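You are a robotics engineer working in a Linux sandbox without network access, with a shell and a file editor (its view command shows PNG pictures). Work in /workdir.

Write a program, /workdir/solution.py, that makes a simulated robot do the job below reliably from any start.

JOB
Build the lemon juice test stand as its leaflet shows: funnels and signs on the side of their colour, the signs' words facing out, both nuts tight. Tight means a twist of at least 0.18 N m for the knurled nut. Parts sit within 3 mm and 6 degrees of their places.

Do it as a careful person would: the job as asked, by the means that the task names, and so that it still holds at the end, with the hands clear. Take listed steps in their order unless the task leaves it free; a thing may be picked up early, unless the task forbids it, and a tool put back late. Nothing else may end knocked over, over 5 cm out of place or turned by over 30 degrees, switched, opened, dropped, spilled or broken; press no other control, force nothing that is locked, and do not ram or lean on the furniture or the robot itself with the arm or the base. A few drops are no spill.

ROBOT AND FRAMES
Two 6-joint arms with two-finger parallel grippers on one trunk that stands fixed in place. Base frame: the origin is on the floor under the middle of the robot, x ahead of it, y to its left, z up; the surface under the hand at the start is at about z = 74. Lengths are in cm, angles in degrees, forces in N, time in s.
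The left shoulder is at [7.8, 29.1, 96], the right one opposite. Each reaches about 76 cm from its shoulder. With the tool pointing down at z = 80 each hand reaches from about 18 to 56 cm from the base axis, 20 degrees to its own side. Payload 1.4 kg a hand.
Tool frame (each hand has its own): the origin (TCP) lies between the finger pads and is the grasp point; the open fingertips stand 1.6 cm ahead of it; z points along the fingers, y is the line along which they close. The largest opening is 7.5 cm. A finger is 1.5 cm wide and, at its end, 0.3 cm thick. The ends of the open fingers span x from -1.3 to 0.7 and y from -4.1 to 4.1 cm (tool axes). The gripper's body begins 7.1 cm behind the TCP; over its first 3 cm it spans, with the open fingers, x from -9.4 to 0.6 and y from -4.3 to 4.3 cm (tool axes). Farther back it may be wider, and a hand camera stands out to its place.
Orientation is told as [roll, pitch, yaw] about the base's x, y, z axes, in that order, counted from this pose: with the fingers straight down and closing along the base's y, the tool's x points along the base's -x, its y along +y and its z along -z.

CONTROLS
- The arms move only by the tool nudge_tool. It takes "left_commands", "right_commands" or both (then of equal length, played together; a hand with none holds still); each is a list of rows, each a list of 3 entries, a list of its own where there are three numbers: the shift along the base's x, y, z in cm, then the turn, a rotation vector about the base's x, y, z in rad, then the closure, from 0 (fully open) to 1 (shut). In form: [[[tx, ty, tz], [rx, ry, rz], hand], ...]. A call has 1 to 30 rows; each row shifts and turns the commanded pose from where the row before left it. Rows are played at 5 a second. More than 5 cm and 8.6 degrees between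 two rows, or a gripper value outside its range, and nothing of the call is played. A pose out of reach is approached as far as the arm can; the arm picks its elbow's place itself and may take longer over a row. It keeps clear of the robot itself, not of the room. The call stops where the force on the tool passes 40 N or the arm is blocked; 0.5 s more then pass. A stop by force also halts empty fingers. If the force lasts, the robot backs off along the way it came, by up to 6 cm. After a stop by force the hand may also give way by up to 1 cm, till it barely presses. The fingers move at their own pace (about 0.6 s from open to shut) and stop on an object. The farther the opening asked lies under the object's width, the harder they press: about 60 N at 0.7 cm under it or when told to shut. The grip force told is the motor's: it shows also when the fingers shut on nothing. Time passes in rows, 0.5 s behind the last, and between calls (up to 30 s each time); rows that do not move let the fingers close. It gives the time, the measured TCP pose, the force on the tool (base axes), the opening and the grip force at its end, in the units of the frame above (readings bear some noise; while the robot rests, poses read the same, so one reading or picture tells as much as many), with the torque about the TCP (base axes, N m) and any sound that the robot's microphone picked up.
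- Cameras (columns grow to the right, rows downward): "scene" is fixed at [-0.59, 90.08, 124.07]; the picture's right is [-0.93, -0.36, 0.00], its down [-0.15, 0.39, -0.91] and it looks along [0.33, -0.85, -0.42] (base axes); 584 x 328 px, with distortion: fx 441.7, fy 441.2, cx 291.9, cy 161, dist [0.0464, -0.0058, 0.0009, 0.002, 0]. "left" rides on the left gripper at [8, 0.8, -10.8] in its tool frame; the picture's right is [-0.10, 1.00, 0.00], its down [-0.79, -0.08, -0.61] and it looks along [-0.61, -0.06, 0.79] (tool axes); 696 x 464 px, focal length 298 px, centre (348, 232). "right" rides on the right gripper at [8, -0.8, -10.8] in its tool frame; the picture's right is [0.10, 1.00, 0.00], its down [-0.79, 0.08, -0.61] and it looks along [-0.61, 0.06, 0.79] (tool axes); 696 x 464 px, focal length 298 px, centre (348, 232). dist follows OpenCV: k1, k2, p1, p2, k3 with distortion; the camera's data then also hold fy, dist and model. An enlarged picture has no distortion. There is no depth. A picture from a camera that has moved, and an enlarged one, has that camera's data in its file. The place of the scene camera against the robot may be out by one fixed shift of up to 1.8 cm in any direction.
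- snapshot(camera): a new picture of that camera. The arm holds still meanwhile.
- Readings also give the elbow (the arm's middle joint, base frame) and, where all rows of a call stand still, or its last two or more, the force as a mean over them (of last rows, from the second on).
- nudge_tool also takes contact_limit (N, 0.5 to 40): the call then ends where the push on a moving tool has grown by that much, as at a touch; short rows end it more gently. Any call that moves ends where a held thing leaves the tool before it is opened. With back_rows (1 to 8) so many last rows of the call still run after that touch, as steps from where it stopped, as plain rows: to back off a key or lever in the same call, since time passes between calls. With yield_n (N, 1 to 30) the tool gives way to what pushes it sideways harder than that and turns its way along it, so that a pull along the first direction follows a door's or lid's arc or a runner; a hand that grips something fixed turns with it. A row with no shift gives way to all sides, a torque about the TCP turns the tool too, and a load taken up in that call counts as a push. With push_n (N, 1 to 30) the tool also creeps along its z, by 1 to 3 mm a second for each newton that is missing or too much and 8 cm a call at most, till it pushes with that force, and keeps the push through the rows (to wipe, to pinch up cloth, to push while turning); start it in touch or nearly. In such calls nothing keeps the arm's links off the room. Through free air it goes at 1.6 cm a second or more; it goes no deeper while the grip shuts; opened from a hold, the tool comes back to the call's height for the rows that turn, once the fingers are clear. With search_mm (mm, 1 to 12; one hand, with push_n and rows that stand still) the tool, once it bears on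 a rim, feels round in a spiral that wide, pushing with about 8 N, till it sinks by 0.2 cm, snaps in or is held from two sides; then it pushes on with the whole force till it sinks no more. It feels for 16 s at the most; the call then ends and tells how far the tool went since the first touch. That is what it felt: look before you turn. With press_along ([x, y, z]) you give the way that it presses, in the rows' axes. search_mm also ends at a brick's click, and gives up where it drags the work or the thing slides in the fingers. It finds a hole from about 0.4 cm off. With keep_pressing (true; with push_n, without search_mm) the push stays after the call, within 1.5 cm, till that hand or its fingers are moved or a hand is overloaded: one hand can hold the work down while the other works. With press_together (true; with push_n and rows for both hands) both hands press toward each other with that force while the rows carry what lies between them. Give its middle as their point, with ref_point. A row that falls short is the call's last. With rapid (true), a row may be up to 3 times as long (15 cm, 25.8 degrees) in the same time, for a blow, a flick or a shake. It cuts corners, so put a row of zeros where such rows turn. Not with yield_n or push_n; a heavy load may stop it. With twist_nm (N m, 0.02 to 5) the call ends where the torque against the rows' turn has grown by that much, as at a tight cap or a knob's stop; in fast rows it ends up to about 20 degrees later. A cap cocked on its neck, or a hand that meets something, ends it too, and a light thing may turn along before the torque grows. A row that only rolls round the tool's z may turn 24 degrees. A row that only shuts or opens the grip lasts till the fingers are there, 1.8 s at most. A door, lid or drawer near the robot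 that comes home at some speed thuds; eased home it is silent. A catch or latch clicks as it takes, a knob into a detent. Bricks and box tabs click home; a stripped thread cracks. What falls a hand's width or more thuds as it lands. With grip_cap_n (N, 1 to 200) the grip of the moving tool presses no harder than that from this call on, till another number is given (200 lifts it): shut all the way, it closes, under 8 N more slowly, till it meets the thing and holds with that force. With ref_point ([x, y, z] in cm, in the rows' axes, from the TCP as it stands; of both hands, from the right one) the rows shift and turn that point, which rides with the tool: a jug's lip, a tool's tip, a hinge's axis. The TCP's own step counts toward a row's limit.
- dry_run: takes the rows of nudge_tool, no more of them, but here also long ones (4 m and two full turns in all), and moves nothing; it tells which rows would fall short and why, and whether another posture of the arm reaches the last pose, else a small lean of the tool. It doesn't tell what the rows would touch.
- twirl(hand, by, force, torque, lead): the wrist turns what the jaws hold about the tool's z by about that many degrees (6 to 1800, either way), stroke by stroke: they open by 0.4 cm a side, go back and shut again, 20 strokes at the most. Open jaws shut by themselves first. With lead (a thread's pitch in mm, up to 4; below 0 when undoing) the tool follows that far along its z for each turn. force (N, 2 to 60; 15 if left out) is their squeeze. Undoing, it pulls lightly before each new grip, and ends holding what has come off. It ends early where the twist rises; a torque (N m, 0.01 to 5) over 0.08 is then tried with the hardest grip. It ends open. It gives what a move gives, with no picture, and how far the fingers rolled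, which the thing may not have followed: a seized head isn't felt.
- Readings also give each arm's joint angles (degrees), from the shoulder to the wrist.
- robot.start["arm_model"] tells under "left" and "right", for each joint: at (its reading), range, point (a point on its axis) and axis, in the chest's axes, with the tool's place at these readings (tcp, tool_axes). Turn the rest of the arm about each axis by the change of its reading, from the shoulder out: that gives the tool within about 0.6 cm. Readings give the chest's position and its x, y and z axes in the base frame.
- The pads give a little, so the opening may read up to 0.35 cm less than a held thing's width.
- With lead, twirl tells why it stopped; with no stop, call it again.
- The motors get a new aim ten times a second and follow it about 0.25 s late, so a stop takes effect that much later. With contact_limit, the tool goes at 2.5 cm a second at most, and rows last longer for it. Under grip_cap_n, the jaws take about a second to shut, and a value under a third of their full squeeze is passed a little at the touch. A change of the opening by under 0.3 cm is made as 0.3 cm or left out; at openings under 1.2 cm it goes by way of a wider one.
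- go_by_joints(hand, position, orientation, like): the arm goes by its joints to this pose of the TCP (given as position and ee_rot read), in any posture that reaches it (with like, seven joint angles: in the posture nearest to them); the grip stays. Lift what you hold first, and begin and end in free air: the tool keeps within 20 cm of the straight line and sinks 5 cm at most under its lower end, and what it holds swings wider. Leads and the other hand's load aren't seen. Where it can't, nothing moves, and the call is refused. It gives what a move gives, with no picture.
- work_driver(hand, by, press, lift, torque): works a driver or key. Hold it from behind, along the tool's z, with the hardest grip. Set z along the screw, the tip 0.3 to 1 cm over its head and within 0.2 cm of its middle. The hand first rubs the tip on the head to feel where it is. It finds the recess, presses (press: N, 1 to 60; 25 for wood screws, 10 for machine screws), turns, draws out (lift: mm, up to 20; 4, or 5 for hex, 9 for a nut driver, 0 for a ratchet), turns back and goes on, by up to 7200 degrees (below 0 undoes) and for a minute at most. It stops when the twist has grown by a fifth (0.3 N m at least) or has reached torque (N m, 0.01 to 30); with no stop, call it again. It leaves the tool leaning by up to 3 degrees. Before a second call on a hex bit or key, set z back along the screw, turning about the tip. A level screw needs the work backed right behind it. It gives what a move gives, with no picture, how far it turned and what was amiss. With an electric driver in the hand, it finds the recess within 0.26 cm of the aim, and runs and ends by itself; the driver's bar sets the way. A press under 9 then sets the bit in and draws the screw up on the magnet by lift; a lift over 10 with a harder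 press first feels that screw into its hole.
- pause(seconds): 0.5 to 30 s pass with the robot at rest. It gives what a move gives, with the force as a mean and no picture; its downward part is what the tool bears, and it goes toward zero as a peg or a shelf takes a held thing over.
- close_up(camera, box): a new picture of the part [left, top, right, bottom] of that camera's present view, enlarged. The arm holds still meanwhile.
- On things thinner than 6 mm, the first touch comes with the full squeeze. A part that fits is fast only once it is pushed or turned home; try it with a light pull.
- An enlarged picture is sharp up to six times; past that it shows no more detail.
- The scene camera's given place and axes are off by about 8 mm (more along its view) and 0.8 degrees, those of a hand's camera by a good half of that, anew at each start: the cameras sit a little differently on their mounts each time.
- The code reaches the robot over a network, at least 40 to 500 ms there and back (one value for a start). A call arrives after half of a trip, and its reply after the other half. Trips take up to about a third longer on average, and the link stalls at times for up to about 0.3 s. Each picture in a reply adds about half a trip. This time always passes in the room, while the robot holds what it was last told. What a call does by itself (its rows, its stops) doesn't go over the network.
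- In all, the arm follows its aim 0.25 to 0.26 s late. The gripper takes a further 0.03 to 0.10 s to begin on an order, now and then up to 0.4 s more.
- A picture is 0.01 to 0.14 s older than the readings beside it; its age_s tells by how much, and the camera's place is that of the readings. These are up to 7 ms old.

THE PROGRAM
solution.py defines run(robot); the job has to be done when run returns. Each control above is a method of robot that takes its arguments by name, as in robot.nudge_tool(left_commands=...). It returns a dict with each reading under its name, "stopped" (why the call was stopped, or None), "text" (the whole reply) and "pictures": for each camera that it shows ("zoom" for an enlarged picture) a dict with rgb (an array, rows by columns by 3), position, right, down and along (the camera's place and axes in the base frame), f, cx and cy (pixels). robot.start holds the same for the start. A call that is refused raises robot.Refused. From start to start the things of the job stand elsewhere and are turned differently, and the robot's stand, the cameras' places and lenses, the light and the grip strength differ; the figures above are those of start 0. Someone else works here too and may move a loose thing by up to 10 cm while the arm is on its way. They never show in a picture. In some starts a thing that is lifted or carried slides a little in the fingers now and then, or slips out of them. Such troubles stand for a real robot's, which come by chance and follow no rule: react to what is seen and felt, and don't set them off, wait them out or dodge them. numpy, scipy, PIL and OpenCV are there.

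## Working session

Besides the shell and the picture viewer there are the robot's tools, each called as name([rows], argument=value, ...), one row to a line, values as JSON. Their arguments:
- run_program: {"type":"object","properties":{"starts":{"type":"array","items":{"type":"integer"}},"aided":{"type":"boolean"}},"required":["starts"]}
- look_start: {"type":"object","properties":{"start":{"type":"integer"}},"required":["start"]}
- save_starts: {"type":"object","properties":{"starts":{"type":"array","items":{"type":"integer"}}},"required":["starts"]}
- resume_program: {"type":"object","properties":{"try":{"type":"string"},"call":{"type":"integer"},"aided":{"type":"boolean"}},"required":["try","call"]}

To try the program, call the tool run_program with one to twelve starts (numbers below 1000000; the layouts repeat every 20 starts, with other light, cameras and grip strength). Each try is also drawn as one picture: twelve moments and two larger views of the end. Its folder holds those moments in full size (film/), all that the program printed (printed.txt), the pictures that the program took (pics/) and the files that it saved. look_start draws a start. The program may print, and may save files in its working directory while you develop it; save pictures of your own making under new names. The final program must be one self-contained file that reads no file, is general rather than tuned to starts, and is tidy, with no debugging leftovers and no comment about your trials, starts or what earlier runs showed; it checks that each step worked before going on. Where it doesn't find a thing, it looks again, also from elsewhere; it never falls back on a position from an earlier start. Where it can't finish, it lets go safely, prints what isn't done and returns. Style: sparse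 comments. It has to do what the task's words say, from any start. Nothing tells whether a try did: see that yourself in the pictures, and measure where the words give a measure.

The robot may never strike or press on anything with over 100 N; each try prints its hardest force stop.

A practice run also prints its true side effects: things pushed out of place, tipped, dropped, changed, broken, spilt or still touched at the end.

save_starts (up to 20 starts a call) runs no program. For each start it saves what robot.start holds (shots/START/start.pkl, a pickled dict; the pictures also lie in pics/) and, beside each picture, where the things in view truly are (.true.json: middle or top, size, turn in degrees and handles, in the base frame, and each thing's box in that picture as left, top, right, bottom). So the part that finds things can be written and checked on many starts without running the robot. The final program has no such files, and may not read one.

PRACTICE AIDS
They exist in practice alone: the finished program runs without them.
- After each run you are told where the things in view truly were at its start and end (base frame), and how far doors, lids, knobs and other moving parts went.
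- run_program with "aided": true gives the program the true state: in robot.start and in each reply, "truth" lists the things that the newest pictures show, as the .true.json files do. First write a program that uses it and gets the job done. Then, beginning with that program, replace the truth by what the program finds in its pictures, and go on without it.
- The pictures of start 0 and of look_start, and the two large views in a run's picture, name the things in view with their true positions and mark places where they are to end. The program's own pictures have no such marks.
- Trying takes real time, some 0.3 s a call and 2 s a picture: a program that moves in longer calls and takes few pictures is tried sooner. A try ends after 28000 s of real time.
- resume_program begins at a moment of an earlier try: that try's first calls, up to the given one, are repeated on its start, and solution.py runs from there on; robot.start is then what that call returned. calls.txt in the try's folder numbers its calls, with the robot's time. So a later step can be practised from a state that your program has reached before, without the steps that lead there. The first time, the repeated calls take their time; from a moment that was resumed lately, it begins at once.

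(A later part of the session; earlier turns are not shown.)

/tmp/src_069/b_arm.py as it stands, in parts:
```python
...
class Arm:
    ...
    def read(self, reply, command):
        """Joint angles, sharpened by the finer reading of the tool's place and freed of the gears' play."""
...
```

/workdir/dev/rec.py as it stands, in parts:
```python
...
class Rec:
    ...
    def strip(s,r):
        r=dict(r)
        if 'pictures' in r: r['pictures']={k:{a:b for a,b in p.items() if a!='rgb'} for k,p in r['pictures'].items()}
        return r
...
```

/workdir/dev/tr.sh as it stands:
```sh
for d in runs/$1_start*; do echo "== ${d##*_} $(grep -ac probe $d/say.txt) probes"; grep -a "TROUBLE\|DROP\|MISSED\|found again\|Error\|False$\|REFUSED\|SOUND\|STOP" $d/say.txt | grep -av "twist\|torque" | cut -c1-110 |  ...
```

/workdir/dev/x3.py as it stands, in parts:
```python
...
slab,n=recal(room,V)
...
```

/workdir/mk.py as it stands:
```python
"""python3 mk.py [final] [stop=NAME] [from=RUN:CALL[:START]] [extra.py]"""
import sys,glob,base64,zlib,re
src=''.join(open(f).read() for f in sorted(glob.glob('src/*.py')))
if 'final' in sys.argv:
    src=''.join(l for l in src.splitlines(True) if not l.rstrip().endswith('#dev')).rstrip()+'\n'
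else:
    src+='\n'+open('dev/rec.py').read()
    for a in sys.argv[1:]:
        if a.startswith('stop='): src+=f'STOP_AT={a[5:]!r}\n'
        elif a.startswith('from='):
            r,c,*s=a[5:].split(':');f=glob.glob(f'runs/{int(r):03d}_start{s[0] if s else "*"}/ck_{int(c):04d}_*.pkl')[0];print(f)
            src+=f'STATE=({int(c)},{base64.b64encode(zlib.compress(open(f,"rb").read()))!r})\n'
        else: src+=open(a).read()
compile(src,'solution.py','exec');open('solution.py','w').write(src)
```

run_program(starts=[261,262,263,264,265,266,267,269,270,272,274,275])

```text
start 261: the program ran to its end; ended at 1654 s after 842 calls; force stops 0; side effects: none; picture: runs/070_start261/film.png
truly, at the start (base frame, cm): marble slab middle [44.3, -4.1, 75.1], turned -87.0 degrees; funnel bridge middle [28.2, -7.0, 74.6], turned -89.0 degrees; square post middle [49.5, 25.7, 81.4], turned -102.0 degrees; test glass middle [56.4, -1.3, 77.8], turned 109.0 degrees; blue sign middle [42.1, 19.1, 77.7], turned -102.0 degrees; blue funnel middle [55.5, -44.3, 76.7], turned 89.0 degrees; pip sieve middle [38.8, -25.3, 75.6], turned -91.0 degrees; reamer cone middle [25.4, -30.7, 76.7], turned -48.0 degrees; square post middle [47.9, 18.7, 81.4], turned -102.0 degrees; test glass middle [48.9, 37.4, 77.8], turned -65.0 degrees; red sign middle [44.0, 27.7, 77.7], turned -102.0 degrees; red funnel middle [50.8, -26.5, 76.7], turned 85.0 degrees; pip sieve middle [41.3, -38.9, 75.6], turned -85.0 degrees; reamer cone middle [28.9, -43.0, 76.7], turned -43.0 degrees; knurled nut middle [55.3, 7.1, 74.8], turned 172.0 degrees; knurled nut middle [33.4, 12.8, 74.8], turned 47.0 degrees
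truly, at the end (base frame, cm): marble slab middle [44.3, -4.1, 75.1], turned -87.0 degrees; funnel bridge middle [45.3, -4.1, 87.0], turned -87.0 degrees; square post middle [44.6, 8.4, 81.6], turned -89.0 degrees; test glass middle [45.7, -9.2, 79.3], turned 112.0 degrees; blue sign middle [39.5, 6.3, 77.5], turned -87.0 degrees; blue funnel middle [44.1, 1.1, 87.9], turned -86.0 degrees; pip sieve middle [45.7, -9.2, 91.2], turned -87.0 degrees; reamer cone middle [45.8, -9.1, 92.7], turned 3.0 degrees; square post middle [46.0, -16.5, 81.6], turned -178.0 degrees; test glass middle [45.0, 1.2, 79.3], turned -122.0 degrees; red sign middle [40.7, -15.2, 77.5], turned -87.0 degrees; red funnel middle [44.7, -9.3, 87.9], turned -83.0 degrees; pip sieve middle [45.1, 1.2, 91.2], turned -87.0 degrees; reamer cone middle [45.2, 1.2, 92.7], turned 93.0 degrees; knurled nut middle [46.0, -16.5, 88.4], turned -166.0 degrees; knurled nut middle [44.6, 8.4, 88.4], turned 13.0 degrees
The stand is built.

start 262: the program ran to its end; ended at 2006 s after 943 calls; force stops 0; side effects: none; picture: runs/070_start262/film.png
truly, at the start (base frame, cm): marble slab middle [47.9, 8.8, 75.1], turned -94.0 degrees; funnel bridge middle [32.6, 8.6, 74.6], turned -101.0 degrees; square post middle [49.1, 39.5, 81.4], turned -84.0 degrees; test glass middle [22.8, 22.5, 77.8], turned 170.0 degrees; blue sign middle [44.2, 30.9, 77.7], turned -84.0 degrees; blue funnel middle [63.2, -26.7, 76.7], turned 7.0 degrees; pip sieve middle [39.8, -14.0, 75.6], turned -93.0 degrees; reamer cone middle [29.7, -19.7, 76.7], turned 104.0 degrees; square post middle [49.9, 32.4, 81.4], turned -84.0 degrees; test glass middle [59.0, 50.7, 77.8], turned 119.0 degrees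; red sign middle [43.3, 39.7, 77.7], turned -84.0 degrees; red funnel middle [51.6, -12.6, 76.7], turned -93.0 degrees; pip sieve middle [40.3, -30.6, 75.6], turned 64.0 degrees; reamer cone middle [26.3, -28.1, 76.7], turned -52.0 degrees; knurled nut middle [22.8, 14.8, 74.8], turned -20.0 degrees; knurled nut middle [30.7, 26.9, 74.8], turned -155.0 degrees
truly, at the end (base frame, cm): marble slab middle [47.9, 8.8, 75.1], turned -94.0 degrees; funnel bridge middle [48.9, 8.7, 87.0], turned 86.0 degrees; square post middle [49.8, 21.1, 81.6], turned -95.0 degrees; test glass middle [48.5, 3.6, 79.3], turned 31.0 degrees; blue sign middle [44.5, 19.8, 77.5], turned -94.0 degrees; blue funnel middle [48.4, 14.0, 87.9], turned -95.0 degrees; pip sieve middle [48.7, 3.4, 91.2], turned -94.0 degrees; reamer cone middle [48.7, 3.4, 92.7], turned 86.0 degrees; square post middle [48.1, -3.7, 81.6], turned -96.0 degrees; test glass middle [49.2, 13.9, 79.3], turned 85.0 degrees; red sign middle [42.7, -1.7, 77.5], turned -94.0 degrees; red funnel middle [47.7, 3.5, 87.9], turned -95.0 degrees; pip sieve middle [49.4, 13.9, 91.2], turned 175.0 degrees; reamer cone middle [49.4, 13.8, 92.7], turned -5.0 degrees; knurled nut middle [48.1, -3.7, 88.4], turned -68.0 degrees; knurled nut middle [49.8, 21.1, 88.4], turned 104.0 degrees
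The stand is built.

start 263: the program ran to its end; ended at 2223 s after 1058 calls; force stops 0; side effects: none; picture: runs/070_start263/film.png
truly, at the start (base frame, cm): marble slab middle [58.3, -2.9, 75.1], turned -76.0 degrees; funnel bridge middle [38.9, -14.5, 74.6], turned -91.0 degrees; square post middle [62.1, 32.5, 81.4], turned -74.0 degrees; test glass middle [36.4, 6.2, 77.8], turned 34.0 degrees; blue sign middle [58.7, 23.2, 77.7], turned -74.0 degrees; blue funnel middle [63.3, -38.7, 76.7], turned -70.0 degrees; pip sieve middle [48.3, -27.5, 75.6], turned -89.0 degrees; reamer cone middle [38.7, -35.2, 76.7], turned -153.0 degrees; square post middle [64.1, 25.5, 81.4], turned -74.0 degrees; test glass middle [43.0, 16.4, 77.8], turned 123.0 degrees; red sign middle [56.3, 31.7, 77.7], turned -74.0 degrees; red funnel middle [60.0, -25.2, 76.7], turned -87.0 degrees; pip sieve middle [49.4, -47.3, 75.6], turned 26.0 degrees; reamer cone middle [35.6, -44.3, 76.7], turned 27.0 degrees; knurled nut middle [46.4, 27.3, 74.8], turned 107.0 degrees; knurled nut middle [36.8, 34.8, 74.8], turned -94.0 degrees
truly, at the end (base frame, cm): marble slab middle [58.3, -2.9, 75.1], turned -76.0 degrees; funnel bridge middle [59.2, -2.7, 87.0], turned -76.0 degrees; square post middle [56.2, 9.5, 81.6], turned -78.0 degrees; test glass middle [60.6, -7.7, 79.3], turned 3.0 degrees; blue sign middle [51.6, 6.5, 77.5], turned -76.0 degrees; blue funnel middle [57.1, 2.2, 87.9], turned -74.0 degrees; pip sieve middle [60.7, -7.7, 91.2], turned -75.0 degrees; reamer cone middle [60.7, -7.7, 92.7], turned -75.0 degrees; square post middle [62.4, -14.7, 81.6], turned -168.0 degrees; test glass middle [58.0, 2.5, 79.3], turned 131.0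 degrees; red sign middle [56.7, -14.4, 77.5], turned -76.0 degrees; red funnel middle [59.7, -7.9, 87.9], turned -75.0 degrees; pip sieve middle [58.1, 2.5, 91.2], turned 105.0 degrees; reamer cone middle [58.1, 2.5, 92.7], turned 104.0 degrees; knurled nut middle [56.2, 9.5, 88.4], turned -160.0 degrees; post holder middle [60.5, 28.3, 75.2], turned -74.0 degrees
The stand is built.

start 264: the program ran to its end; ended at 1726 s after 914 calls; force stops 0; side effects: none; picture: runs/070_start264/film.png
truly, at the start (base frame, cm): marble slab middle [50.4, 0.3, 75.1], turned -88.0 degrees; funnel bridge middle [34.8, 7.8, 74.6], turned -79.0 degrees; square post middle [56.1, 37.6, 81.4], turned -88.0 degrees; test glass middle [40.4, 38.7, 77.8], turned 7.0 degrees; blue sign middle [50.6, 29.4, 77.7], turned -88.0 degrees; blue funnel middle [60.9, -40.2, 76.7], turned 150.0 degrees; pip sieve middle [36.3, -16.1, 75.6], turned -70.0 degrees; reamer cone middle [25.4, -11.9, 76.7], turned -121.0 degrees; square post middle [56.4, 30.4, 81.4], turned -88.0 degrees; test glass middle [28.1, 39.3, 77.8], turned 68.0 degrees; red sign middle [50.2, 38.1, 77.7], turned -88.0 degrees; red funnel middle [49.3, -21.5, 76.7], turned -84.0 degrees; pip sieve middle [41.3, -35.0, 75.6], turned 161.0 degrees; reamer cone middle [25.7, -29.8, 76.7], turned -123.0 degrees; knurled nut middle [39.2, 31.6, 74.8], turned 21.0 degrees; knurled nut middle [23.2, -1.8, 74.8], turned -147.0 degrees
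truly, at the end (base frame, cm): marble slab middle [50.4, 0.3, 75.1], turned -88.0 degrees; funnel bridge middle [51.3, 0.3, 87.0], turned -88.0 degrees; square post middle [50.8, 12.8, 81.6], turned -90.0 degrees; test glass middle [51.5, -4.8, 79.3], turned -50.0 degrees; blue sign middle [45.7, 10.9, 77.5], turned -88.0 degrees; blue funnel middle [50.2, 5.4, 87.9], turned -89.0 degrees; pip sieve middle [51.6, -4.9, 91.2], turned -88.0 degrees; reamer cone middle [51.6, -4.9, 92.7], turned -178.0 degrees; square post middle [51.9, -12.1, 81.6], turned -180.0 degrees; test glass middle [51.0, 5.5, 79.3], turned -33.0 degrees; red sign middle [46.6, -10.6, 77.5], turned -88.0 degrees; red funnel middle [50.6, -5.0, 87.9], turned -88.0 degrees; pip sieve middle [51.2, 5.5, 91.2], turned -87.0 degrees; reamer cone middle [51.2, 5.4, 92.7], turned -87.0 degrees; knurled nut middle [50.8, 12.8, 88.4], turned 78.0 degrees; knurled nut middle [51.9, -12.1, 88.4], turned -98.0 degrees
The stand is built.

start 265: the program ran to its end; ended at 2261 s after 1100 calls; force stops 0; side effects: none; picture: runs/070_start265/film.png
truly, at the start (base frame, cm): marble slab middle [58.4, -1.2, 75.1], turned -77.0 degrees; funnel bridge middle [42.0, 1.1, 74.6], turned -96.0 degrees; square post middle [68.4, 31.9, 81.4], turned -90.0 degrees; test glass middle [38.9, 27.7, 77.8], turned -57.0 degrees; blue sign middle [62.7, 23.9, 77.7], turned -90.0 degrees; blue funnel middle [69.5, -43.1, 76.7], turned 81.0 degrees; pip sieve middle [42.1, -44.9, 75.6], turned -159.0 degrees; reamer cone middle [38.9, -30.5, 76.7], turned 129.0 degrees; square post middle [68.5, 24.7, 81.4], turned -90.0 degrees; test glass middle [51.0, 35.8, 77.8], turned 174.0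 degrees; red sign middle [62.6, 32.7, 77.7], turned -90.0 degrees; pip sieve middle [48.9, -25.7, 75.6], turned 3.0 degrees; reamer cone middle [54.1, -50.5, 76.7], turned -141.0 degrees; knurled nut middle [45.3, 22.8, 74.8], turned -81.0 degrees; knurled nut middle [33.7, 12.4, 74.8], turned -95.0 degrees; right fridge door middle [40.6, 79.8, 122.4], turned to 0.0 degrees (shut 0.0, open 100.0)
truly, at the end (base frame, cm): marble slab middle [58.4, -1.2, 75.1], turned -77.0 degrees; funnel bridge middle [59.3, -0.9, 87.0], turned -77.0 degrees; square post middle [56.7, 11.3, 81.6], turned -170.0 degrees; test glass middle [60.6, -6.0, 79.3], turned -91.0 degrees; blue sign middle [51.9, 8.5, 77.5], turned -77.0 degrees; blue funnel middle [57.4, 4.0, 87.9], turned -77.0 degrees; pip sieve middle [58.4, 4.2, 91.2], turned -168.0 degrees; reamer cone middle [60.7, -5.9, 92.7], turned -168.0 degrees; square post middle [62.1, -13.2, 81.6], turned -170.0 degrees; test glass middle [58.2, 4.1, 79.3], turned 155.0 degrees; red sign middle [56.7, -12.6, 77.5], turned -77.0 degrees; red funnel middle [59.6, -6.1, 87.9], turned -78.0 degrees; pip sieve middle [60.6, -5.9, 91.2], turned 12.0 degrees; reamer cone middle [58.4, 4.2, 92.7], turned -79.0 degrees; knurled nut middle [56.7, 11.3, 88.4], turned -114.0 degrees; knurled nut middle [62.1, -13.2, 88.4], turned 179.0 degrees
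truly, parts that move: right fridge door turns from 0 (shut) to 100 (open) degrees: 0 at the start, 0 to 0 on the way, 0 at the end
The stand is built.

start 266: the program ran to its end; ended at 1820 s after 930 calls; force stops 0; side effects: none; picture: runs/070_start266/film.png
truly, at the start (base frame, cm): marble slab middle [47.3, -4.6, 75.1], turned -95.0 degrees; funnel bridge middle [32.9, -5.1, 74.6], turned -99.0 degrees; square post middle [55.6, 24.4, 81.4], turned -103.0 degrees; test glass middle [23.8, 6.8, 77.8], turned 177.0 degrees; blue sign middle [48.1, 17.9, 77.7], turned -103.0 degrees; blue funnel middle [51.6, -39.6, 76.7], turned -171.0 degrees; pip sieve middle [34.2, -29.4, 75.6], turned -32.0 degrees; reamer cone middle [22.3, -10.5, 76.7], turned 155.0 degrees; square post middle [54.0, 17.4, 81.4], turned -103.0 degrees; test glass middle [31.9, 26.6, 77.8], turned -8.0 degrees; red sign middle [50.1, 26.5, 77.7], turned -103.0 degrees; red funnel middle [51.5, -27.2, 76.7], turned -93.0 degrees; pip sieve middle [28.2, -47.7, 75.6], turned -142.0 degrees; reamer cone middle [40.0, -40.9, 76.7], turned 64.0 degrees; knurled nut middle [38.0, 17.3, 74.8], turned -160.0 degrees; knurled nut middle [28.3, 18.2, 74.8], turned 131.0 degrees
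truly, at the end (base frame, cm): marble slab middle [47.3, -4.6, 75.1], turned -95.0 degrees; funnel bridge middle [48.2, -4.7, 87.0], turned -95.0 degrees; square post middle [49.4, 7.8, 81.6], turned -97.0 degrees; test glass middle [47.8, -9.8, 79.3], turned 143.0 degrees; blue sign middle [44.1, 6.5, 77.5], turned -95.0 degrees; blue funnel middle [47.7, 0.5, 87.9], turned -97.0 degrees; pip sieve middle [47.8, -9.9, 91.2], turned -5.0 degrees; reamer cone middle [47.8, -9.9, 92.7], turned -95.0 degrees; square post middle [47.3, -17.1, 81.6], turned 173.0 degrees; test glass middle [48.7, 0.6, 79.3], turned -28.0 degrees; red sign middle [42.0, -15.0, 77.5], turned -95.0 degrees; red funnel middle [47.0, -9.8, 87.9], turned -95.0 degrees; pip sieve middle [48.6, 0.3, 91.2], turned -4.0 degrees; reamer cone middle [48.6, 0.3, 92.7], turned 85.0 degrees; knurled nut middle [47.3, -17.1, 88.4], turned 28.0 degrees; knurled nut middle [49.4, 7.8, 88.4], turned 89.0 degrees
The stand is built.

start 267: the program ran to its end; ended at 2003 s after 1060 calls; force stops 0; side effects: none; picture: runs/070_start267/film.png
truly, at the start (base frame, cm): marble slab middle [54.9, 2.7, 75.1], turned -75.0 degrees; funnel bridge middle [36.5, 1.5, 74.6], turned -91.0 degrees; square post middle [60.2, 32.2, 81.4], turned -94.0 degrees; test glass middle [32.3, 22.5, 77.8], turned -73.0 degrees; blue sign middle [53.9, 24.7, 77.7], turned -94.0 degrees; blue funnel middle [75.3, -34.0, 76.7], turned -168.0 degrees; pip sieve middle [39.6, -19.6, 75.6], turned 176.0 degrees; reamer cone middle [25.8, -27.3, 76.7], turned 147.0 degrees; square post middle [59.8, 25.1, 81.4], turned -94.0 degrees; test glass middle [42.4, 34.1, 77.8], turned -138.0 degrees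; red sign middle [54.5, 33.4, 77.7], turned -94.0 degrees; red funnel middle [55.6, -21.5, 76.7], turned 173.0 degrees; pip sieve middle [51.0, -34.0, 75.6], turned 165.0 degrees; reamer cone middle [36.8, -44.2, 76.7], turned -48.0 degrees; knurled nut middle [43.3, 43.3, 74.8], turned -138.0 degrees; knurled nut middle [26.7, 12.0, 74.8], turned -108.0 degrees
truly, at the end (base frame, cm): marble slab middle [54.9, 2.7, 75.1], turned -75.0 degrees; funnel bridge middle [55.8, 3.0, 87.0], turned -75.0 degrees; square post middle [52.6, 15.1, 81.6], turned -77.0 degrees; test glass middle [57.3, -2.1, 79.3], turned -72.0 degrees; blue sign middle [48.1, 12.1, 77.5], turned -75.0 degrees; blue funnel middle [53.5, 7.7, 87.9], turned -74.0 degrees; pip sieve middle [57.1, -2.2, 91.2], turned -165.0 degrees; reamer cone middle [57.1, -2.1, 92.7], turned -165.0 degrees; square post middle [59.1, -9.1, 81.6], turned -167.0 degrees; test glass middle [54.4, 8.0, 79.3], turned -166.0 degrees; red sign middle [53.6, -8.8, 77.5], turned -74.0 degrees; red funnel middle [56.3, -2.3, 87.9], turned -74.0 degrees; pip sieve middle [54.4, 7.9, 91.2], turned -165.0 degrees; reamer cone middle [54.4, 7.9, 92.7], turned 15.0 degrees; knurled nut middle [52.6, 15.1, 88.4], turned 175.0 degrees; knurled nut middle [59.1, -9.1, 88.4], turned 177.0 degrees
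The stand is built.

start 269: the program ran to its end; ended at 2484 s after 1085 calls; force stops 0; side effects: none; picture: runs/070_start269/film.png
truly, at the start (base frame, cm): marble slab middle [55.0, 8.3, 75.1], turned -81.0 degrees; funnel bridge middle [39.3, 5.6, 74.6], turned -97.0 degrees; square post middle [55.7, 37.7, 81.4], turned -90.0 degrees; test glass middle [38.8, 44.5, 77.8], turned 39.0 degrees; blue sign middle [49.9, 29.7, 77.7], turned -90.0 degrees; blue funnel middle [59.5, -37.7, 76.7], turned 129.0 degrees; pip sieve middle [41.3, -17.3, 75.6], turned -75.0 degrees; reamer cone middle [28.9, -10.3, 76.7], turned 172.0 degrees; square post middle [55.7, 30.5, 81.4], turned -90.0 degrees; test glass middle [32.5, 25.1, 77.8], turned 109.0 degrees; red sign middle [49.9, 38.5, 77.7], turned -90.0 degrees; red funnel middle [57.1, -14.4, 76.7], turned -80.0 degrees; pip sieve middle [40.6, -28.9, 75.6], turned -97.0 degrees; reamer cone middle [29.9, -20.4, 76.7], turned -113.0 degrees; knurled nut middle [38.7, 28.6, 74.8], turned 49.0 degrees; knurled nut middle [28.1, 11.5, 74.8], turned -154.0 degrees
truly, at the end (base frame, cm): marble slab middle [55.0, 8.3, 75.1], turned -81.0 degrees; funnel bridge middle [56.0, 8.3, 87.0], turned -81.0 degrees; square post middle [54.1, 20.8, 81.6], turned -84.0 degrees; test glass middle [55.1, 13.6, 79.3], turned -9.0 degrees; blue sign middle [49.2, 18.2, 77.5], turned -81.0 degrees; blue funnel middle [54.3, 13.3, 87.9], turned -81.0 degrees; pip sieve middle [56.8, 3.2, 91.2], turned 8.0 degrees; reamer cone middle [56.9, 3.2, 92.7], turned -172.0 degrees; square post middle [57.8, -3.9, 81.6], turned -174.0 degrees; test glass middle [56.8, 3.3, 79.3], turned 166.0 degrees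; red sign middle [52.5, -3.0, 77.5], turned -82.0 degrees; red funnel middle [55.8, 3.1, 87.9], turned -82.0 degrees; pip sieve middle [55.2, 13.5, 91.2], turned 8.0 degrees; reamer cone middle [55.2, 13.5, 92.7], turned -82.0 degrees; knurled nut middle [54.1, 20.8, 88.4], turned -14.0 degrees; knurled nut middle [57.8, -3.9, 88.4], turned 123.0 degrees
The stand is built.

start 270: the program ran to its end; ended at 2115 s after 1026 calls; force stops 0; side effects: none; picture: runs/070_start270/film.png
truly, at the start (base frame, cm): marble slab middle [55.4, 12.6, 75.1], turned -96.0 degrees; funnel bridge middle [38.5, 13.2, 74.6], turned 94.0 degrees; square post middle [53.4, 42.4, 81.4], turned -93.0 degrees; test glass middle [49.1, 60.0, 77.8], turned 72.0 degrees; blue sign middle [47.1, 34.8, 77.7], turned -93.0 degrees; blue funnel middle [64.6, -23.1, 76.7], turned -64.0 degrees; pip sieve middle [51.2, -21.3, 75.6], turned 90.0 degrees; reamer cone middle [29.6, -13.3, 76.7], turned 4.0 degrees; square post middle [52.9, 35.2, 81.4], turned -93.0 degrees; test glass middle [65.9, 41.0, 77.8], turned 42.0 degrees; red sign middle [47.6, 43.6, 77.7], turned -93.0 degrees; red funnel middle [58.6, -9.8, 76.7], turned 106.0 degrees; pip sieve middle [40.3, -31.7, 75.6], turned -96.0 degrees; reamer cone middle [37.7, -19.7, 76.7], turned 82.0 degrees; knurled nut middle [29.2, 27.1, 74.8], turned 174.0 degrees; knurled nut middle [52.5, 50.9, 74.8], turned -13.0 degrees
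truly, at the end (base frame, cm): marble slab middle [55.4, 12.6, 75.1], turned -96.0 degrees; funnel bridge middle [56.4, 12.5, 87.0], turned 84.0 degrees; square post middle [57.7, 24.9, 81.6], turned -98.0 degrees; test glass middle [56.9, 17.6, 79.3], turned -24.0 degrees; blue sign middle [52.3, 23.7, 77.5], turned -96.0 degrees; blue funnel middle [56.0, 17.7, 87.9], turned -94.0 degrees; pip sieve middle [55.9, 7.1, 91.2], turned 174.0 degrees; reamer cone middle [57.0, 17.5, 92.7], turned 84.0 degrees; square post middle [55.1, 0.0, 81.6], turned -98.0 degrees; test glass middle [55.9, 7.2, 79.3], turned -39.0 degrees; red sign middle [50.1, 2.3, 77.5], turned -96.0 degrees; red funnel middle [55.0, 7.3, 87.9], turned -95.0 degrees; pip sieve middle [57.0, 17.5, 91.2], turned -6.0 degrees; reamer cone middle [56.0, 7.1, 92.7], turned 84.0 degrees; knurled nut middle [55.1, 0.0, 88.4], turned 162.0 degrees; knurled nut middle [57.7, 24.9, 88.4], turned -80.0 degrees
The stand is built.

start 272: the program ran to its end; ended at 2054 s after 955 calls; force stops 0; side effects: none; picture: runs/070_start272/film.png
truly, at the start (base frame, cm): marble slab middle [53.2, -4.1, 75.1], turned -82.0 degrees; funnel bridge middle [40.1, -5.6, 74.6], turned -90.0 degrees; square post middle [53.8, 27.1, 81.4], turned -79.0 degrees; test glass middle [68.5, 37.5, 77.8], turned -29.0 degrees; blue sign middle [49.7, 18.1, 77.7], turned -79.0 degrees; blue funnel middle [72.2, -43.9, 76.7], turned 67.0 degrees; pip sieve middle [50.3, -40.1, 75.6], turned -23.0 degrees; reamer cone middle [31.5, -8.8, 76.7], turned -2.0 degrees; square post middle [55.2, 20.0, 81.4], turned -79.0 degrees; test glass middle [50.0, 38.3, 77.8], turned 62.0 degrees; red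 sign middle [48.0, 26.7, 77.7], turned -79.0 degrees; red funnel middle [64.6, -30.0, 76.7], turned -109.0 degrees; pip sieve middle [37.3, -43.4, 75.6], turned 157.0 degrees; reamer cone middle [36.9, -25.3, 76.7], turned 122.0 degrees; knurled nut middle [41.0, 12.9, 74.8], turned -76.0 degrees; knurled nut middle [38.1, 18.8, 74.8], turned -146.0 degrees
truly, at the end (base frame, cm): marble slab middle [53.2, -4.1, 75.1], turned -82.0 degrees; funnel bridge middle [54.1, -4.0, 87.0], turned -82.0 degrees; square post middle [52.5, 8.4, 81.6], turned -85.0 degrees; test glass middle [53.4, 1.2, 79.3], turned -67.0 degrees; blue sign middle [47.6, 6.0, 77.5], turned -82.0 degrees; blue funnel middle [52.6, 1.0, 87.9], turned -80.0 degrees; pip sieve middle [54.9, -9.1, 91.2], turned 8.0 degrees; reamer cone middle [54.8, -9.1, 92.7], turned 8.0 degrees; square post middle [55.9, -16.4, 81.6], turned -174.0 degrees; test glass middle [54.9, -9.1, 79.3], turned 9.0 degrees; red sign middle [50.6, -15.4, 77.5], turned -82.0 degrees; red funnel middle [53.9, -9.3, 87.9], turned -83.0 degrees; pip sieve middle [53.4, 1.1, 91.2], turned -172.0 degrees; reamer cone middle [53.4, 1.1, 92.7], turned -172.0 degrees; knurled nut middle [55.9, -16.4, 88.4], turned -137.0 degrees; knurled nut middle [52.5, 8.4, 88.4], turned 170.0 degrees
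The stand is built.

start 274: the program ran to its end; ended at 1869 s after 854 calls; force stops 0; side effects: none; picture: runs/070_start274/film.png
truly, at the start (base frame, cm): marble slab middle [41.5, -2.4, 75.1], turned -91.0 degrees; funnel bridge middle [30.5, -3.7, 74.6], turned -90.0 degrees; square post middle [51.6, 30.0, 81.4], turned -99.0 degrees; test glass middle [26.0, 15.2, 77.8], turned -179.0 degrees; blue sign middle [44.6, 23.1, 77.7], turned -99.0 degrees; blue funnel middle [61.3, -40.5, 76.7], turned 179.0 degrees; pip sieve middle [34.5, -25.9, 75.6], turned -113.0 degrees; reamer cone middle [54.2, -5.6, 76.7], turned 87.0 degrees; square post middle [50.5, 22.9, 81.4], turned -99.0 degrees; test glass middle [29.4, 34.8, 77.8], turned -97.0 degrees; red sign middle [46.1, 31.8, 77.7], turned -99.0 degrees; red funnel middle [50.6, -26.9, 76.7], turned 89.0 degrees; pip sieve middle [33.4, -46.8, 75.6], turned 117.0 degrees; reamer cone middle [22.9, -10.4, 76.7], turned -73.0 degrees; knurled nut middle [29.5, 22.9, 74.8], turned -105.0 degrees; knurled nut middle [44.5, 44.1, 74.8], turned -76.0 degrees
truly, at the end (base frame, cm): marble slab middle [41.5, -2.4, 75.1], turned -91.0 degrees; funnel bridge middle [42.6, -2.3, 87.0], turned -91.0 degrees; square post middle [42.8, 10.1, 81.6], turned -94.0 degrees; test glass middle [42.4, -7.6, 79.3], turned 134.0 degrees; blue sign middle [37.6, 8.6, 77.5], turned -91.0 degrees; blue funnel middle [41.8, 2.9, 87.9], turned -91.0 degrees; pip sieve middle [42.6, -7.5, 91.2], turned -92.0 degrees; reamer cone middle [42.6, -7.5, 92.7], turned 89.0 degrees; square post middle [42.3, -14.9, 81.6], turned -94.0 degrees; test glass middle [42.6, 2.9, 79.3], turned -143.0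 degrees; red sign middle [37.1, -13.1, 77.5], turned -92.0 degrees; red funnel middle [41.6, -7.5, 87.9], turned -91.0 degrees; pip sieve middle [42.7, 2.8, 91.2], turned 179.0 degrees; reamer cone middle [42.7, 2.9, 92.7], turned -91.0 degrees; knurled nut middle [42.3, -14.9, 88.4], turned 167.0 degrees; knurled nut middle [42.8, 10.1, 88.4], turned 153.0 degrees
truly, parts that move: right fridge door turns from 0 (shut) to 100 (open) degrees: 0 at the start, 0 to 0 on the way, 0 at the end
The stand is built.

start 275: the program ran to its end; ended at 2208 s after 1139 calls; force stops 0; side effects: none; picture: runs/070_start275/film.png
truly, at the start (base frame, cm): marble slab middle [58.6, -1.8, 75.1], turned -90.0 degrees; funnel bridge middle [38.8, -3.0, 74.6], turned -91.0 degrees; square post middle [64.9, 31.2, 81.4], turned -98.0 degrees; test glass middle [41.4, 31.2, 77.8], turned 77.0 degrees; blue sign middle [58.1, 24.0, 77.7], turned -98.0 degrees; blue funnel middle [65.4, -44.0, 76.7], turned -26.0 degrees; pip sieve middle [47.1, -26.5, 75.6], turned -74.0 degrees; reamer cone middle [35.6, -28.9, 76.7], turned -111.0 degrees; square post middle [64.0, 24.0, 81.4], turned -98.0 degrees; test glass middle [51.6, 27.7, 77.8], turned -79.0 degrees; red sign middle [59.3, 32.8, 77.7], turned -98.0 degrees; red funnel middle [62.8, -26.6, 76.7], turned 96.0 degrees; pip sieve middle [45.3, -40.5, 75.6], turned 86.0 degrees; reamer cone middle [35.1, -38.7, 76.7], turned -136.0 degrees; knurled nut middle [45.1, -6.9, 74.8], turned 65.0 degrees; knurled nut middle [31.0, -5.6, 74.8], turned -174.0 degrees
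truly, at the end (base frame, cm): marble slab middle [58.6, -1.8, 75.1], turned -90.0 degrees; funnel bridge middle [59.5, -1.8, 87.0], turned -90.0 degrees; square post middle [59.6, 10.7, 81.6], turned -92.0 degrees; test glass middle [59.6, 3.3, 79.3], turned 49.0 degrees; blue sign middle [54.4, 8.9, 77.5], turned -90.0 degrees; blue funnel middle [58.6, 3.5, 87.9], turned -91.0 degrees; pip sieve middle [59.6, -6.9, 91.2], turned -91.0 degrees; reamer cone middle [59.6, -6.9, 92.7], turned -91.0 degrees; square post middle [59.7, -14.4, 81.6], turned 178.0 degrees; test glass middle [59.7, -7.1, 79.3], turned -122.0 degrees; red sign middle [54.2, -12.7, 77.5], turned -90.0 degrees; red funnel middle [58.7, -6.9, 87.9], turned -90.0 degrees; pip sieve middle [59.6, 3.4, 91.2], turned 180.0 degrees; reamer cone middle [59.6, 3.4, 92.7], turned 0.0 degrees; knurled nut middle [59.7, -14.4, 88.4], turned 17.0 degrees; knurled nut middle [59.6, 10.7, 88.4], turned -177.0 degrees
The stand is built.
```

```bash
cd /workdir; ls runs/070_start261 | grep -v "^p[0-9]\|^ck_"; cat runs/070_start261/printed.txt | cut -c1-200; sh dev/tr.sh 070 | cut -c1-150; grep -h "REOPEN" runs/070_*/say.txt; grep "CENTRE\|   led" runs/070_start266/say.txt runs/070_start262/say.txt runs/070_start270/say.txt | cut -c1-130; grep "TURN red" runs/070_start261/say.txt; grep -h "CENTRE funnel" runs/070_*/say.txt
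```

```text
calls.txt
film
film.png
fits.pkl
log.pkl
pics
printed.txt
say.txt
solution.py
The stand is built.
== start261 15 probes
      1    STOP 450 stopped in row 30 (right hand): the held thing left the tool; the commanded pose is now the measur
      1     TROUBLE the nut is not where it was
      1     found again nut 1.27 [39.37 20.87 74.69] 0
== start262 15 probes
      1     TROUBLE the bridge is not where it was
      1     found again bridge 1.22 [26.6   0.67 74.88] 0
      1    STOP 793 stopped in row 24 (right hand): the held thing left the tool; the commanded pose is now the measur
      1     DROP sieve [29.28 -3.91 76.65]
      1     TROUBLE the sieve has slipped out
      1     found again sieve 1.28 [28.25 -4.74 75.44] 0
== start263 16 probes
      1     TROUBLE the glass is not where it was
      1     found again glass 1.22 [38.56 10.53 77.83] 0
== start264 16 probes
== start265 15 probes
== start266 16 probes
      1     TROUBLE the nut is not where it was
      1     found again nut 1.4 [31.11 23.36 74.77] 0
      1     TROUBLE the red funnel is not where it was
      1     found again red funnel 1.17 [ 53.32 -27.8   76.7 ] 0
== start267 18 probes
      1     TROUBLE the slab can't be made out
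      1     TROUBLE the nut is not where it was
      1     found again nut 1.33 [43.31 36.13 74.99] 0
== start269 17 probes
      1    STOP 124 stopped in row 10 (left hand): the held thing left the tool; the commanded pose is now the measure
      1     DROP glass [39.34 22.49 84.02]
      1     TROUBLE the glass has slipped out
      1     found again glass 1.32 [28.82 19.74 75.94] 87
== start270 16 probes
== start272 16 probes
== start274 16 probes
      1    STOP 479 stopped in row 26 (right hand): the held thing left the tool; the commanded pose is now the measur
== start275 16 probes
    REOPEN funnel on the blue side [-0.05 -0.09 -0.13 -0.09  0.12  4.15]
runs/070_start266/say.txt:    CENTRE bridge 0.75 0.48 62 [-0.13 -0.16]
runs/070_start266/say.txt:    led [-0.02  0.02  0.15 -0.46  0.45 -0.27]
runs/070_start266/say.txt:    CENTRE bridge 0.8 0.68 59 [-0.   -0.07]
runs/070_start266/say.txt:    CENTRE bridge 0.94 0.93 53 [0.03 0.1 ]
runs/070_start262/say.txt:    CENTRE bridge 0.88 0.89 12 [0.01 0.  ]
runs/070_start262/say.txt:    CENTRE funnel 0.64 0.49 46 [ 0.12 -0.04]
runs/070_start262/say.txt:    led [-0.04 -0.1  -0.04 -0.52 -0.74 -0.13]
runs/070_start262/say.txt:    CENTRE bridge 0.88 0.88 12 [-0.15  0.01]
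runs/070_start262/say.txt:    CENTRE funnel 0.66 0.49 44 [0.   0.03]
runs/070_start262/say.txt:    CENTRE bridge 0.86 0.47 55 [-0.19  0.13]
runs/070_start262/say.txt:    led [ 0.09 -0.03  0.19 -0.04 -0.27 -0.13]
runs/070_start262/say.txt:    CENTRE bridge 0.84 0.48 60 [-0.16  0.11]
runs/070_start262/say.txt:    led [-0.03 -0.   -0.02 -0.41  0.46  0.02]
runs/070_start262/say.txt:    CENTRE bridge 0.79 0.51 69 [-0.1   0.01]
runs/070_start270/say.txt:    CENTRE bridge 0.81 0.66 30 [-0.19 -0.07]
runs/070_start270/say.txt:    led [ 0.05 -0.03  0.03 -0.56  0.21  0.22]
runs/070_start270/say.txt:    CENTRE bridge 0.8 0.61 30 [-0.14 -0.02]
runs/070_start270/say.txt:    led [-0.03 -0.03  0.01 -0.13  0.5  -0.08]
runs/070_start270/say.txt:    CENTRE bridge 0.81 0.67 31 [-0.08 -0.  ]
runs/070_start270/say.txt:    CENTRE bridge 0.9 0.89 62 [-0.15  0.02]
runs/070_start270/say.txt:    led [-0.02 -0.04  0.01  0.21  0.8  -0.06]
runs/070_start270/say.txt:    CENTRE bridge 0.9 0.87 61 [-0.09  0.09]
runs/070_start270/say.txt:    led [ 0.18 -0.07  0.04  0.25 -0.05  0.06]
runs/070_start270/say.txt:    CENTRE bridge 0.88 0.84 60 [-0.15  0.08]
runs/070_start270/say.txt:    led [ 0.04 -0.08  0.27  0.23  0.2   0.01]
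    TURN red funnel [0.98 0.43 0.2 ] 3.2
    TURN red funnel [ 0.46 -0.18 -0.95] 3.6
    CENTRE funnel 0.59 0.44 45 [-0.01 -0.01]
    CENTRE funnel 0.64 0.49 46 [ 0.12 -0.04]
    CENTRE funnel 0.66 0.49 44 [0.   0.03]
    CENTRE funnel 0.59 0.51 43 [0.02 0.11]
    CENTRE funnel 0.61 0.5 43 [0.06 0.06]
```

```bash
cd /workdir && cat > dev/chk.py <<'EOF'
# end states typed from the printed truth: start | slab x y yaw | kind x y yaw ...
import sys,numpy as np
P=dict(B=([(0,1)],180),P=([(12.5,1),(-12.5,1)],90),G=([(5.2,1),(-5.2,1)],0),bs=([(-10.8,-4.2)],360),rs=([(10.8,-4.2)],360),bf=([(-5.2,1-.95)],360),rf=([(5.2,1-.95)],360),S=([(5.2,1),(-5.2,1)],90),C=([(5.2,1),(-5.2,1)],90),N=([(12.5,1),(-12.5,1)],0))
for line in sys.stdin.read().strip().split('\n'):
    n,slab,*parts=[p.split() for p in line.split('|')];x,y,a=map(float,slab);r=np.radians(a);R=np.array([[np.cos(r),-np.sin(r)],[np.sin(r),np.cos(r)]]);o=[]
    for k,px,py,pa in parts:
        p=np.array([float(px),float(py)]);pl,per=P[k];da=(float(pa)-a+per/2)%per-per/2 if per else 0
        if k in('bf','rf'): b=np.radians(float(pa));p=p+.95*np.array([-np.sin(b),np.cos(b)]);pl=[(pl[0][0],1)]
        o.append((k,min(10*np.hypot(*(p-[x,y]-R@q)) for q in pl),da))
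    print(n[0],' '.join(f'{k}{d:.1f}'+('*' if d>=3 else '') for k,d,_ in o),'| worst turn',max(o,key=lambda t:abs(t[2]))[::2])
EOF
python3 dev/chk.py <<'EOF'
261|44.3 -4.1 -87|B 45.3 -4.1 -87|P 44.6 8.4 -89|P 46.0 -16.5 -178|G 45.7 -9.2 0|G 45.0 1.2 0|bs 39.5 6.3 -87|rs 40.7 -15.2 -87|bf 44.1 1.1 -86|rf 44.7 -9.3 -83|S 45.7 -9.2 -87|S 45.1 1.2 -87|C 45.8 -9.1 3|C 45.2 1.2 93
262|47.9 8.8 -94|B 48.9 8.7 86|P 49.8 21.1 -95|P 48.1 -3.7 -96|G 48.5 3.6 0|G 49.2 13.9 0|bs 44.5 19.8 -94|rs 42.7 -1.7 -94|bf 48.4 14.0 -95|rf 47.7 3.5 -95|S 48.7 3.4 -94|S 49.4 13.9 175|C 48.7 3.4 86|C 49.4 13.8 -5
263|58.3 -2.9 -76|B 59.2 -2.7 -76|P 56.2 9.5 -78|P 62.4 -14.7 -168|G 60.6 -7.7 0|G 58.0 2.5 0|bs 51.6 6.5 -76|rs 56.7 -14.4 -76|bf 57.1 2.2 -74|rf 59.7 -7.9 -75|S 60.7 -7.7 -75|S 58.1 2.5 105|C 60.7 -7.7 -75|C 58.1 2.5 104
264|50.4 0.3 -88|B 51.3 0.3 -88|P 50.8 12.8 -90|P 51.9 -12.1 -180|G 51.5 -4.8 0|G 51.0 5.5 0|bs 45.7 10.9 -88|rs 46.6 -10.6 -88|bf 50.2 5.4 -89|rf 50.6 -5.0 -88|S 51.6 -4.9 -88|S 51.2 5.5 -87|C 51.6 -4.9 -178|C 51.2 5.4 -87
265|58.4 -1.2 -77|B 59.3 -0.9 -77|P 56.7 11.3 -170|P 62.1 -13.2 -170|G 60.6 -6.0 0|G 58.2 4.1 0|bs 51.9 8.5 -77|rs 56.7 -12.6 -77|bf 57.4 4.0 -77|rf 59.6 -6.1 -78|S 58.4 4.2 -168|S 60.6 -5.9 12|C 60.7 -5.9 -168|C 58.4 4.2 -79
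266|47.3 -4.6 -95|B 48.2 -4.7 -95|P 49.4 7.8 -97|P 47.3 -17.1 173|G 47.8 -9.8 0|G 48.7 0.6 0|bs 44.1 6.5 -95|rs 42.0 -15.0 -95|bf 47.7 0.5 -97|rf 47.0 -9.8 -95|S 47.8 -9.9 -5|S 48.6 0.3 -4|C 47.8 -9.9 -95|C 48.6 0.3 85
267|54.9 2.7 -75|B 55.8 3.0 -75|P 52.6 15.1 -77|P 59.1 -9.1 -167|G 57.3 -2.1 0|G 54.4 8.0 0|bs 48.1 12.1 -75|rs 53.6 -8.8 -74|bf 53.5 7.7 -74|rf 56.3 -2.3 -74|S 57.1 -2.2 -165|S 54.4 7.9 -165|C 57.1 -2.1 -165|C 54.4 7.9 15
269|55.0 8.3 -81|B 56.0 8.3 -81|P 54.1 20.8 -84|P 57.8 -3.9 -174|G 55.1 13.6 0|G 56.8 3.3 0|bs 49.2 18.2 -81|rs 52.5 -3.0 -82|bf 54.3 13.3 -81|rf 55.8 3.1 -82|S 56.8 3.2 8|S 55.2 13.5 8|C 56.9 3.2 -172|C 55.2 13.5 -82
270|55.4 12.6 -96|B 56.4 12.5 84|P 57.7 24.9 -98|P 55.1 0.0 -98|G 56.9 17.6 0|G 55.9 7.2 0|bs 52.3 23.7 -96|rs 50.1 2.3 -96|bf 56.0 17.7 -94|rf 55.0 7.3 -95|S 55.9 7.1 174|S 57.0 17.5 -6|C 57.0 17.5 84|C 56.0 7.1 84
272|53.2 -4.1 -82|B 54.1 -4.0 -82|P 52.5 8.4 -85|P 55.9 -16.4 -174|G 53.4 1.2 0|G 54.9 -9.1 0|bs 47.6 6.0 -82|rs 50.6 -15.4 -82|bf 52.6 1.0 -80|rf 53.9 -9.3 -83|S 54.9 -9.1 8|S 53.4 1.1 -172|C 54.8 -9.1 8|C 53.4 1.1 -172
274|41.5 -2.4 -91|B 42.6 -2.3 -91|P 42.8 10.1 -94|P 42.3 -14.9 -94|G 42.4 -7.6 0|G 42.6 2.9 0|bs 37.6 8.6 -91|rs 37.1 -13.1 -92|bf 41.8 2.9 -91|rf 41.6 -7.5 -91|S 42.6 -7.5 -92|S 42.7 2.8 179|C 42.6 -7.5 89|C 42.7 2.9 -91
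275|58.6 -1.8 -90|B 59.5 -1.8 -90|P 59.6 10.7 -92|P 59.7 -14.4 178|G 59.6 3.3 0|G 59.7 -7.1 0|bs 54.4 8.9 -90|rs 54.2 -12.7 -90|bf 58.6 3.5 -91|rf 58.7 -6.9 -90|S 59.6 -6.9 -91|S 59.6 3.4 180|C 59.6 -6.9 -91|C 59.6 3.4 0
EOF
```

```text
261 B0.5 P0.6 P0.6 G1.4 G0.6 bs1.7 rs1.0 bf0.3 rf0.9 S1.4 S0.9 C2.7 C1.8 | worst turn ('rf', 4.0)
262 B0.3 P1.0 P0.8 G0.7 G0.6 bs0.8 rs2.6 bf0.9 rf1.7 S2.2 S1.4 C2.2 C1.8 | worst turn ('P', -2.0)
263 B0.8 P0.5 P1.4 G0.7 G1.1 bs0.6 rs1.4 bf0.7 rf1.0 S1.7 S1.4 C1.7 C1.4 | worst turn ('P', -2.0)
264 B1.1 P1.7 P0.9 G1.0 G2.2 bs1.3 rs0.4 bf1.3 rf1.1 S0.4 S0.4 C0.4 C1.3 | worst turn ('P', -2.0)
265 B1.1 P1.7 P1.0 G0.7 G0.1 bs1.2 rs0.8 bf1.7 rf1.4 S2.2 S1.5 C2.1 C2.2 | worst turn ('P', -3.0)
266 B1.0 P0.4 P1.0 G0.8 G1.2 bs0.5 rs1.7 bf1.5 rf1.0 S0.5 S2.4 C0.5 C2.4 | worst turn ('P', -2.0)
267 B0.8 P0.7 P0.2 G1.0 G1.2 bs0.8 rs0.4 bf1.1 rf0.3 S1.8 S1.5 C1.2 C1.5 | worst turn ('P', -2.0)
269 B1.6 P0.7 P1.4 G0.7 G0.2 bs1.2 rs0.5 bf1.6 rf1.1 S1.2 S1.0 C1.6 C1.0 | worst turn ('P', -3.0)
270 B0.1 P0.3 P0.7 G0.8 G1.3 bs1.0 rs0.1 bf0.3 rf1.4 S2.3 S1.8 C1.8 C2.7 | worst turn ('P', -2.0)
272 B1.0 P0.5 P0.7 G0.7 G0.2 bs0.6 rs0.6 bf0.7 rf1.0 S0.2 S1.1 C1.1 C1.1 | worst turn ('P', -3.0)
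274 B1.5 P0.8 P0.2 G0.2 G1.2 bs1.7 rs0.3 bf1.9 rf1.7 S2.2 S1.1 C2.2 C1.6 | worst turn ('P', -3.0)
275 B1.0 P0.0 P1.4 G1.0 G1.4 bs1.0 rs2.2 bf1.0 rf1.1 S1.0 S0.0 C1.0 C0.0 | worst turn ('P', -2.0)
```

```bash
cd /workdir && grep -B4 -A6 "STOP 450" runs/070_start261/say.txt | cut -c1-140; grep -B4 -A6 "STOP 479" runs/070_start274/say.txt | cut -c1-140; for d in runs/070_start*; do echo $d $(grep -B1 "CK.*nut" $d/say.txt | grep tighten | awk '{print $2"/"$3}') $(grep "gap" $d/say.txt | awk '{printf "%.2f ",$2}' | tr ' ' '\n' | awk '$1<0.06' | tr '\n' ' '); done; grep -l REOPEN runs/070_*/say.txt; grep -B14 -A3 REOPEN runs/070_*/say.txt | grep "TURN\|REOPEN"; grep -h "TURN.*funnel" runs/070_*/say.txt | wc -l
```

```text
   gap 0.0368595481378321
   off [-0.06  0.09 -0.33 -0.09 -0.05  0.16] 74.0
     trim 1 [-0.02 -0.03 -0.31 -0.52 -0.27  0.21]
    sank [ 0.02 -0.02 -0.01 -0.33 -0.65  0.17]
   STOP 450 stopped in row 30 (right hand): the held thing left the tool; the commanded pose is now the measured one
   RESET []
   stroke 102 0.0 [-0.04, 0.06, -0.02]
    base bridge 0.79 0.66 101 [-0.05 -0.05 -0.02  0.02  0.16 -0.05]
    see nut 0.87 0.76 84 [-0.06 -0.05 -0.01  0.07  0.21 -0.  ]
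   off [-0.11 -0.14 -0.04 -0.14  0.02  0.12] 74.0
   tighten 6.0 0.39 2.5
    base bridge 0.78 0.69 91 [ 0.01  0.05 -0.01  0.01 -0.07  0.04]
    see nut 0.85 0.71 85 [ 0.01  0.06 -0.01  0.04  0.1  -0.  ]
   gap -0.018599001036884055
   off [ 0.11 -0.   -0.18  0.24  0.11 -0.24] 89.0
   STOP 479 stopped in row 26 (right hand): the held thing left the tool; the commanded pose is now the measured one
   RESET []
   stroke 91 0.0 [-0.02, 0.07, -0.04]
    base bridge 0.8 0.73 90 [ 0.05 -0.06 -0.01 -0.1   0.11 -0.22]
    see nut 0.83 0.7 85 [ 0.01 -0.05  0.03  0.12 -0.06 -0.  ]
   off [ 0.1   0.   -0.02  0.26  0.17 -0.22] 89.0
   tighten 6.0 -0.09 2.34
runs/070_start261 6.0/0.39 12.0/0.36 0.04 0.02
runs/070_start262 6.0/0.6 42.0/0.38 0.05 0.05
runs/070_start263 12.0/0.43 30.0/0.42 0.05
runs/070_start264 18.0/0.38 6.0/0.44 0.04
runs/070_start265 6.0/0.45 6.0/0.45 0.02 0.01
runs/070_start266 12.0/0.43 12.0/0.38 0.01
runs/070_start267 6.0/0.41 30.0/0.46 0.04
runs/070_start269 12.0/0.39 6.0/0.56 0.03 0.02
runs/070_start270 6.0/0.51 24.0/0.4 0.02
runs/070_start272 6.0/0.35 18.0/0.47
runs/070_start274 18.0/0.44 18.0/0.39 -0.02 0.03
runs/070_start275 18.0/0.44 12.0/0.41 0.04 0.01
runs/070_start267/say.txt
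runs/070_start267/say.txt:    REOPEN funnel on the blue side [-0.05 -0.09 -0.13 -0.09  0.12  4.15]
52
```

```bash
cd /workdir && python3 mk.py final && mkdir -p /tmp/src_070 && cp src/*.py /tmp/src_070/ && cp solution.py /tmp/final_070.py && wc solution.py && grep -n -E "say\(|truth|checkpoint|traceback|#dev|open\(|pickle|imread|imwrite|np\.load|start [0-9]|trial|TODO" solution.py; python3 -m pyflakes solution.py 2>&1 | head; sed -n 1,55p solution.py; grep -n "#" solution.py | grep -v "# ----" | cut -c1-170
```

```text
  2584  15689 125033 solution.py
2389:            reopen(room, seat)
2392:def reopen(room, seat):
2397:        reopen(room, above)
2523:            reopen(room, seat)
python3.13: No module named pyflakes
"""Builds the lemon juice test stand with two soft arms and their hand cameras.

Lengths are in cm and angles in degrees; poses are 4x4 matrices in the base frame.
"""
import collections
import contextlib
import copy
import itertools

import cv2
import numpy as np
from scipy import ndimage
from scipy.linalg import eigh
from scipy.optimize import least_squares
from scipy.sparse.csgraph import dijkstra
from scipy.spatial import ConvexHull
from scipy.spatial.transform import Rotation

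TABLE = 74.0
X, Y, Z = 0, 1, 2


class Trouble(Exception):
    """A step did not work out."""


class NoWay(Trouble):
    """A move can't be made; the arm has not stirred."""


class Astray(Trouble):
    """A part has left the fingers, or is not where it was thought to be."""


class Amiss(Trouble):
    """What a part is to go into does not show where it should, or does not take it."""


class Lost(Exception):
    """A part is nowhere to be found."""


# ---------------------------------------------------------------- geometry

def turn(axis, angle):
    a = np.radians(np.asarray(angle, float))
    T = np.tile(np.eye(4), a.shape + (1, 1))
    i, j = (axis + 1) % 3, (axis + 2) % 3
    T[..., i, i] = T[..., j, j] = np.cos(a)
    T[..., j, i], T[..., i, j] = np.sin(a), -np.sin(a)
    return T


def shift(x=0.0, y=0.0, z=0.0):
    p = np.stack(np.broadcast_arrays(x, y, z), -1)
168:# With the elbow straighter than this, the joints' friction reads as a large force.
356:            # Taking up the joints' friction at the start can pass for a blocked arm.
1133:# Ranges of log red/green, log blue/green and log green, each less that of the table's wood.
1604:        # A grasp that is yet to be made will come out a little off, so it needs reach to spare.
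1677:            # Held from its end, the bridge would hide a stud.
1831:# How far a part is inside what takes it.
1833:# How far off a part's heading may be thought, where it shows little.
1835:# For each try at a seat: how far to aim beyond it, as the camera looks, and how far to swing the part's ends.
2171:        # A part that stands on the rim has a known height, which tells how far along the line of sight it is.
2289:            # Over many strokes the robot's command drifts from the one kept here.
```

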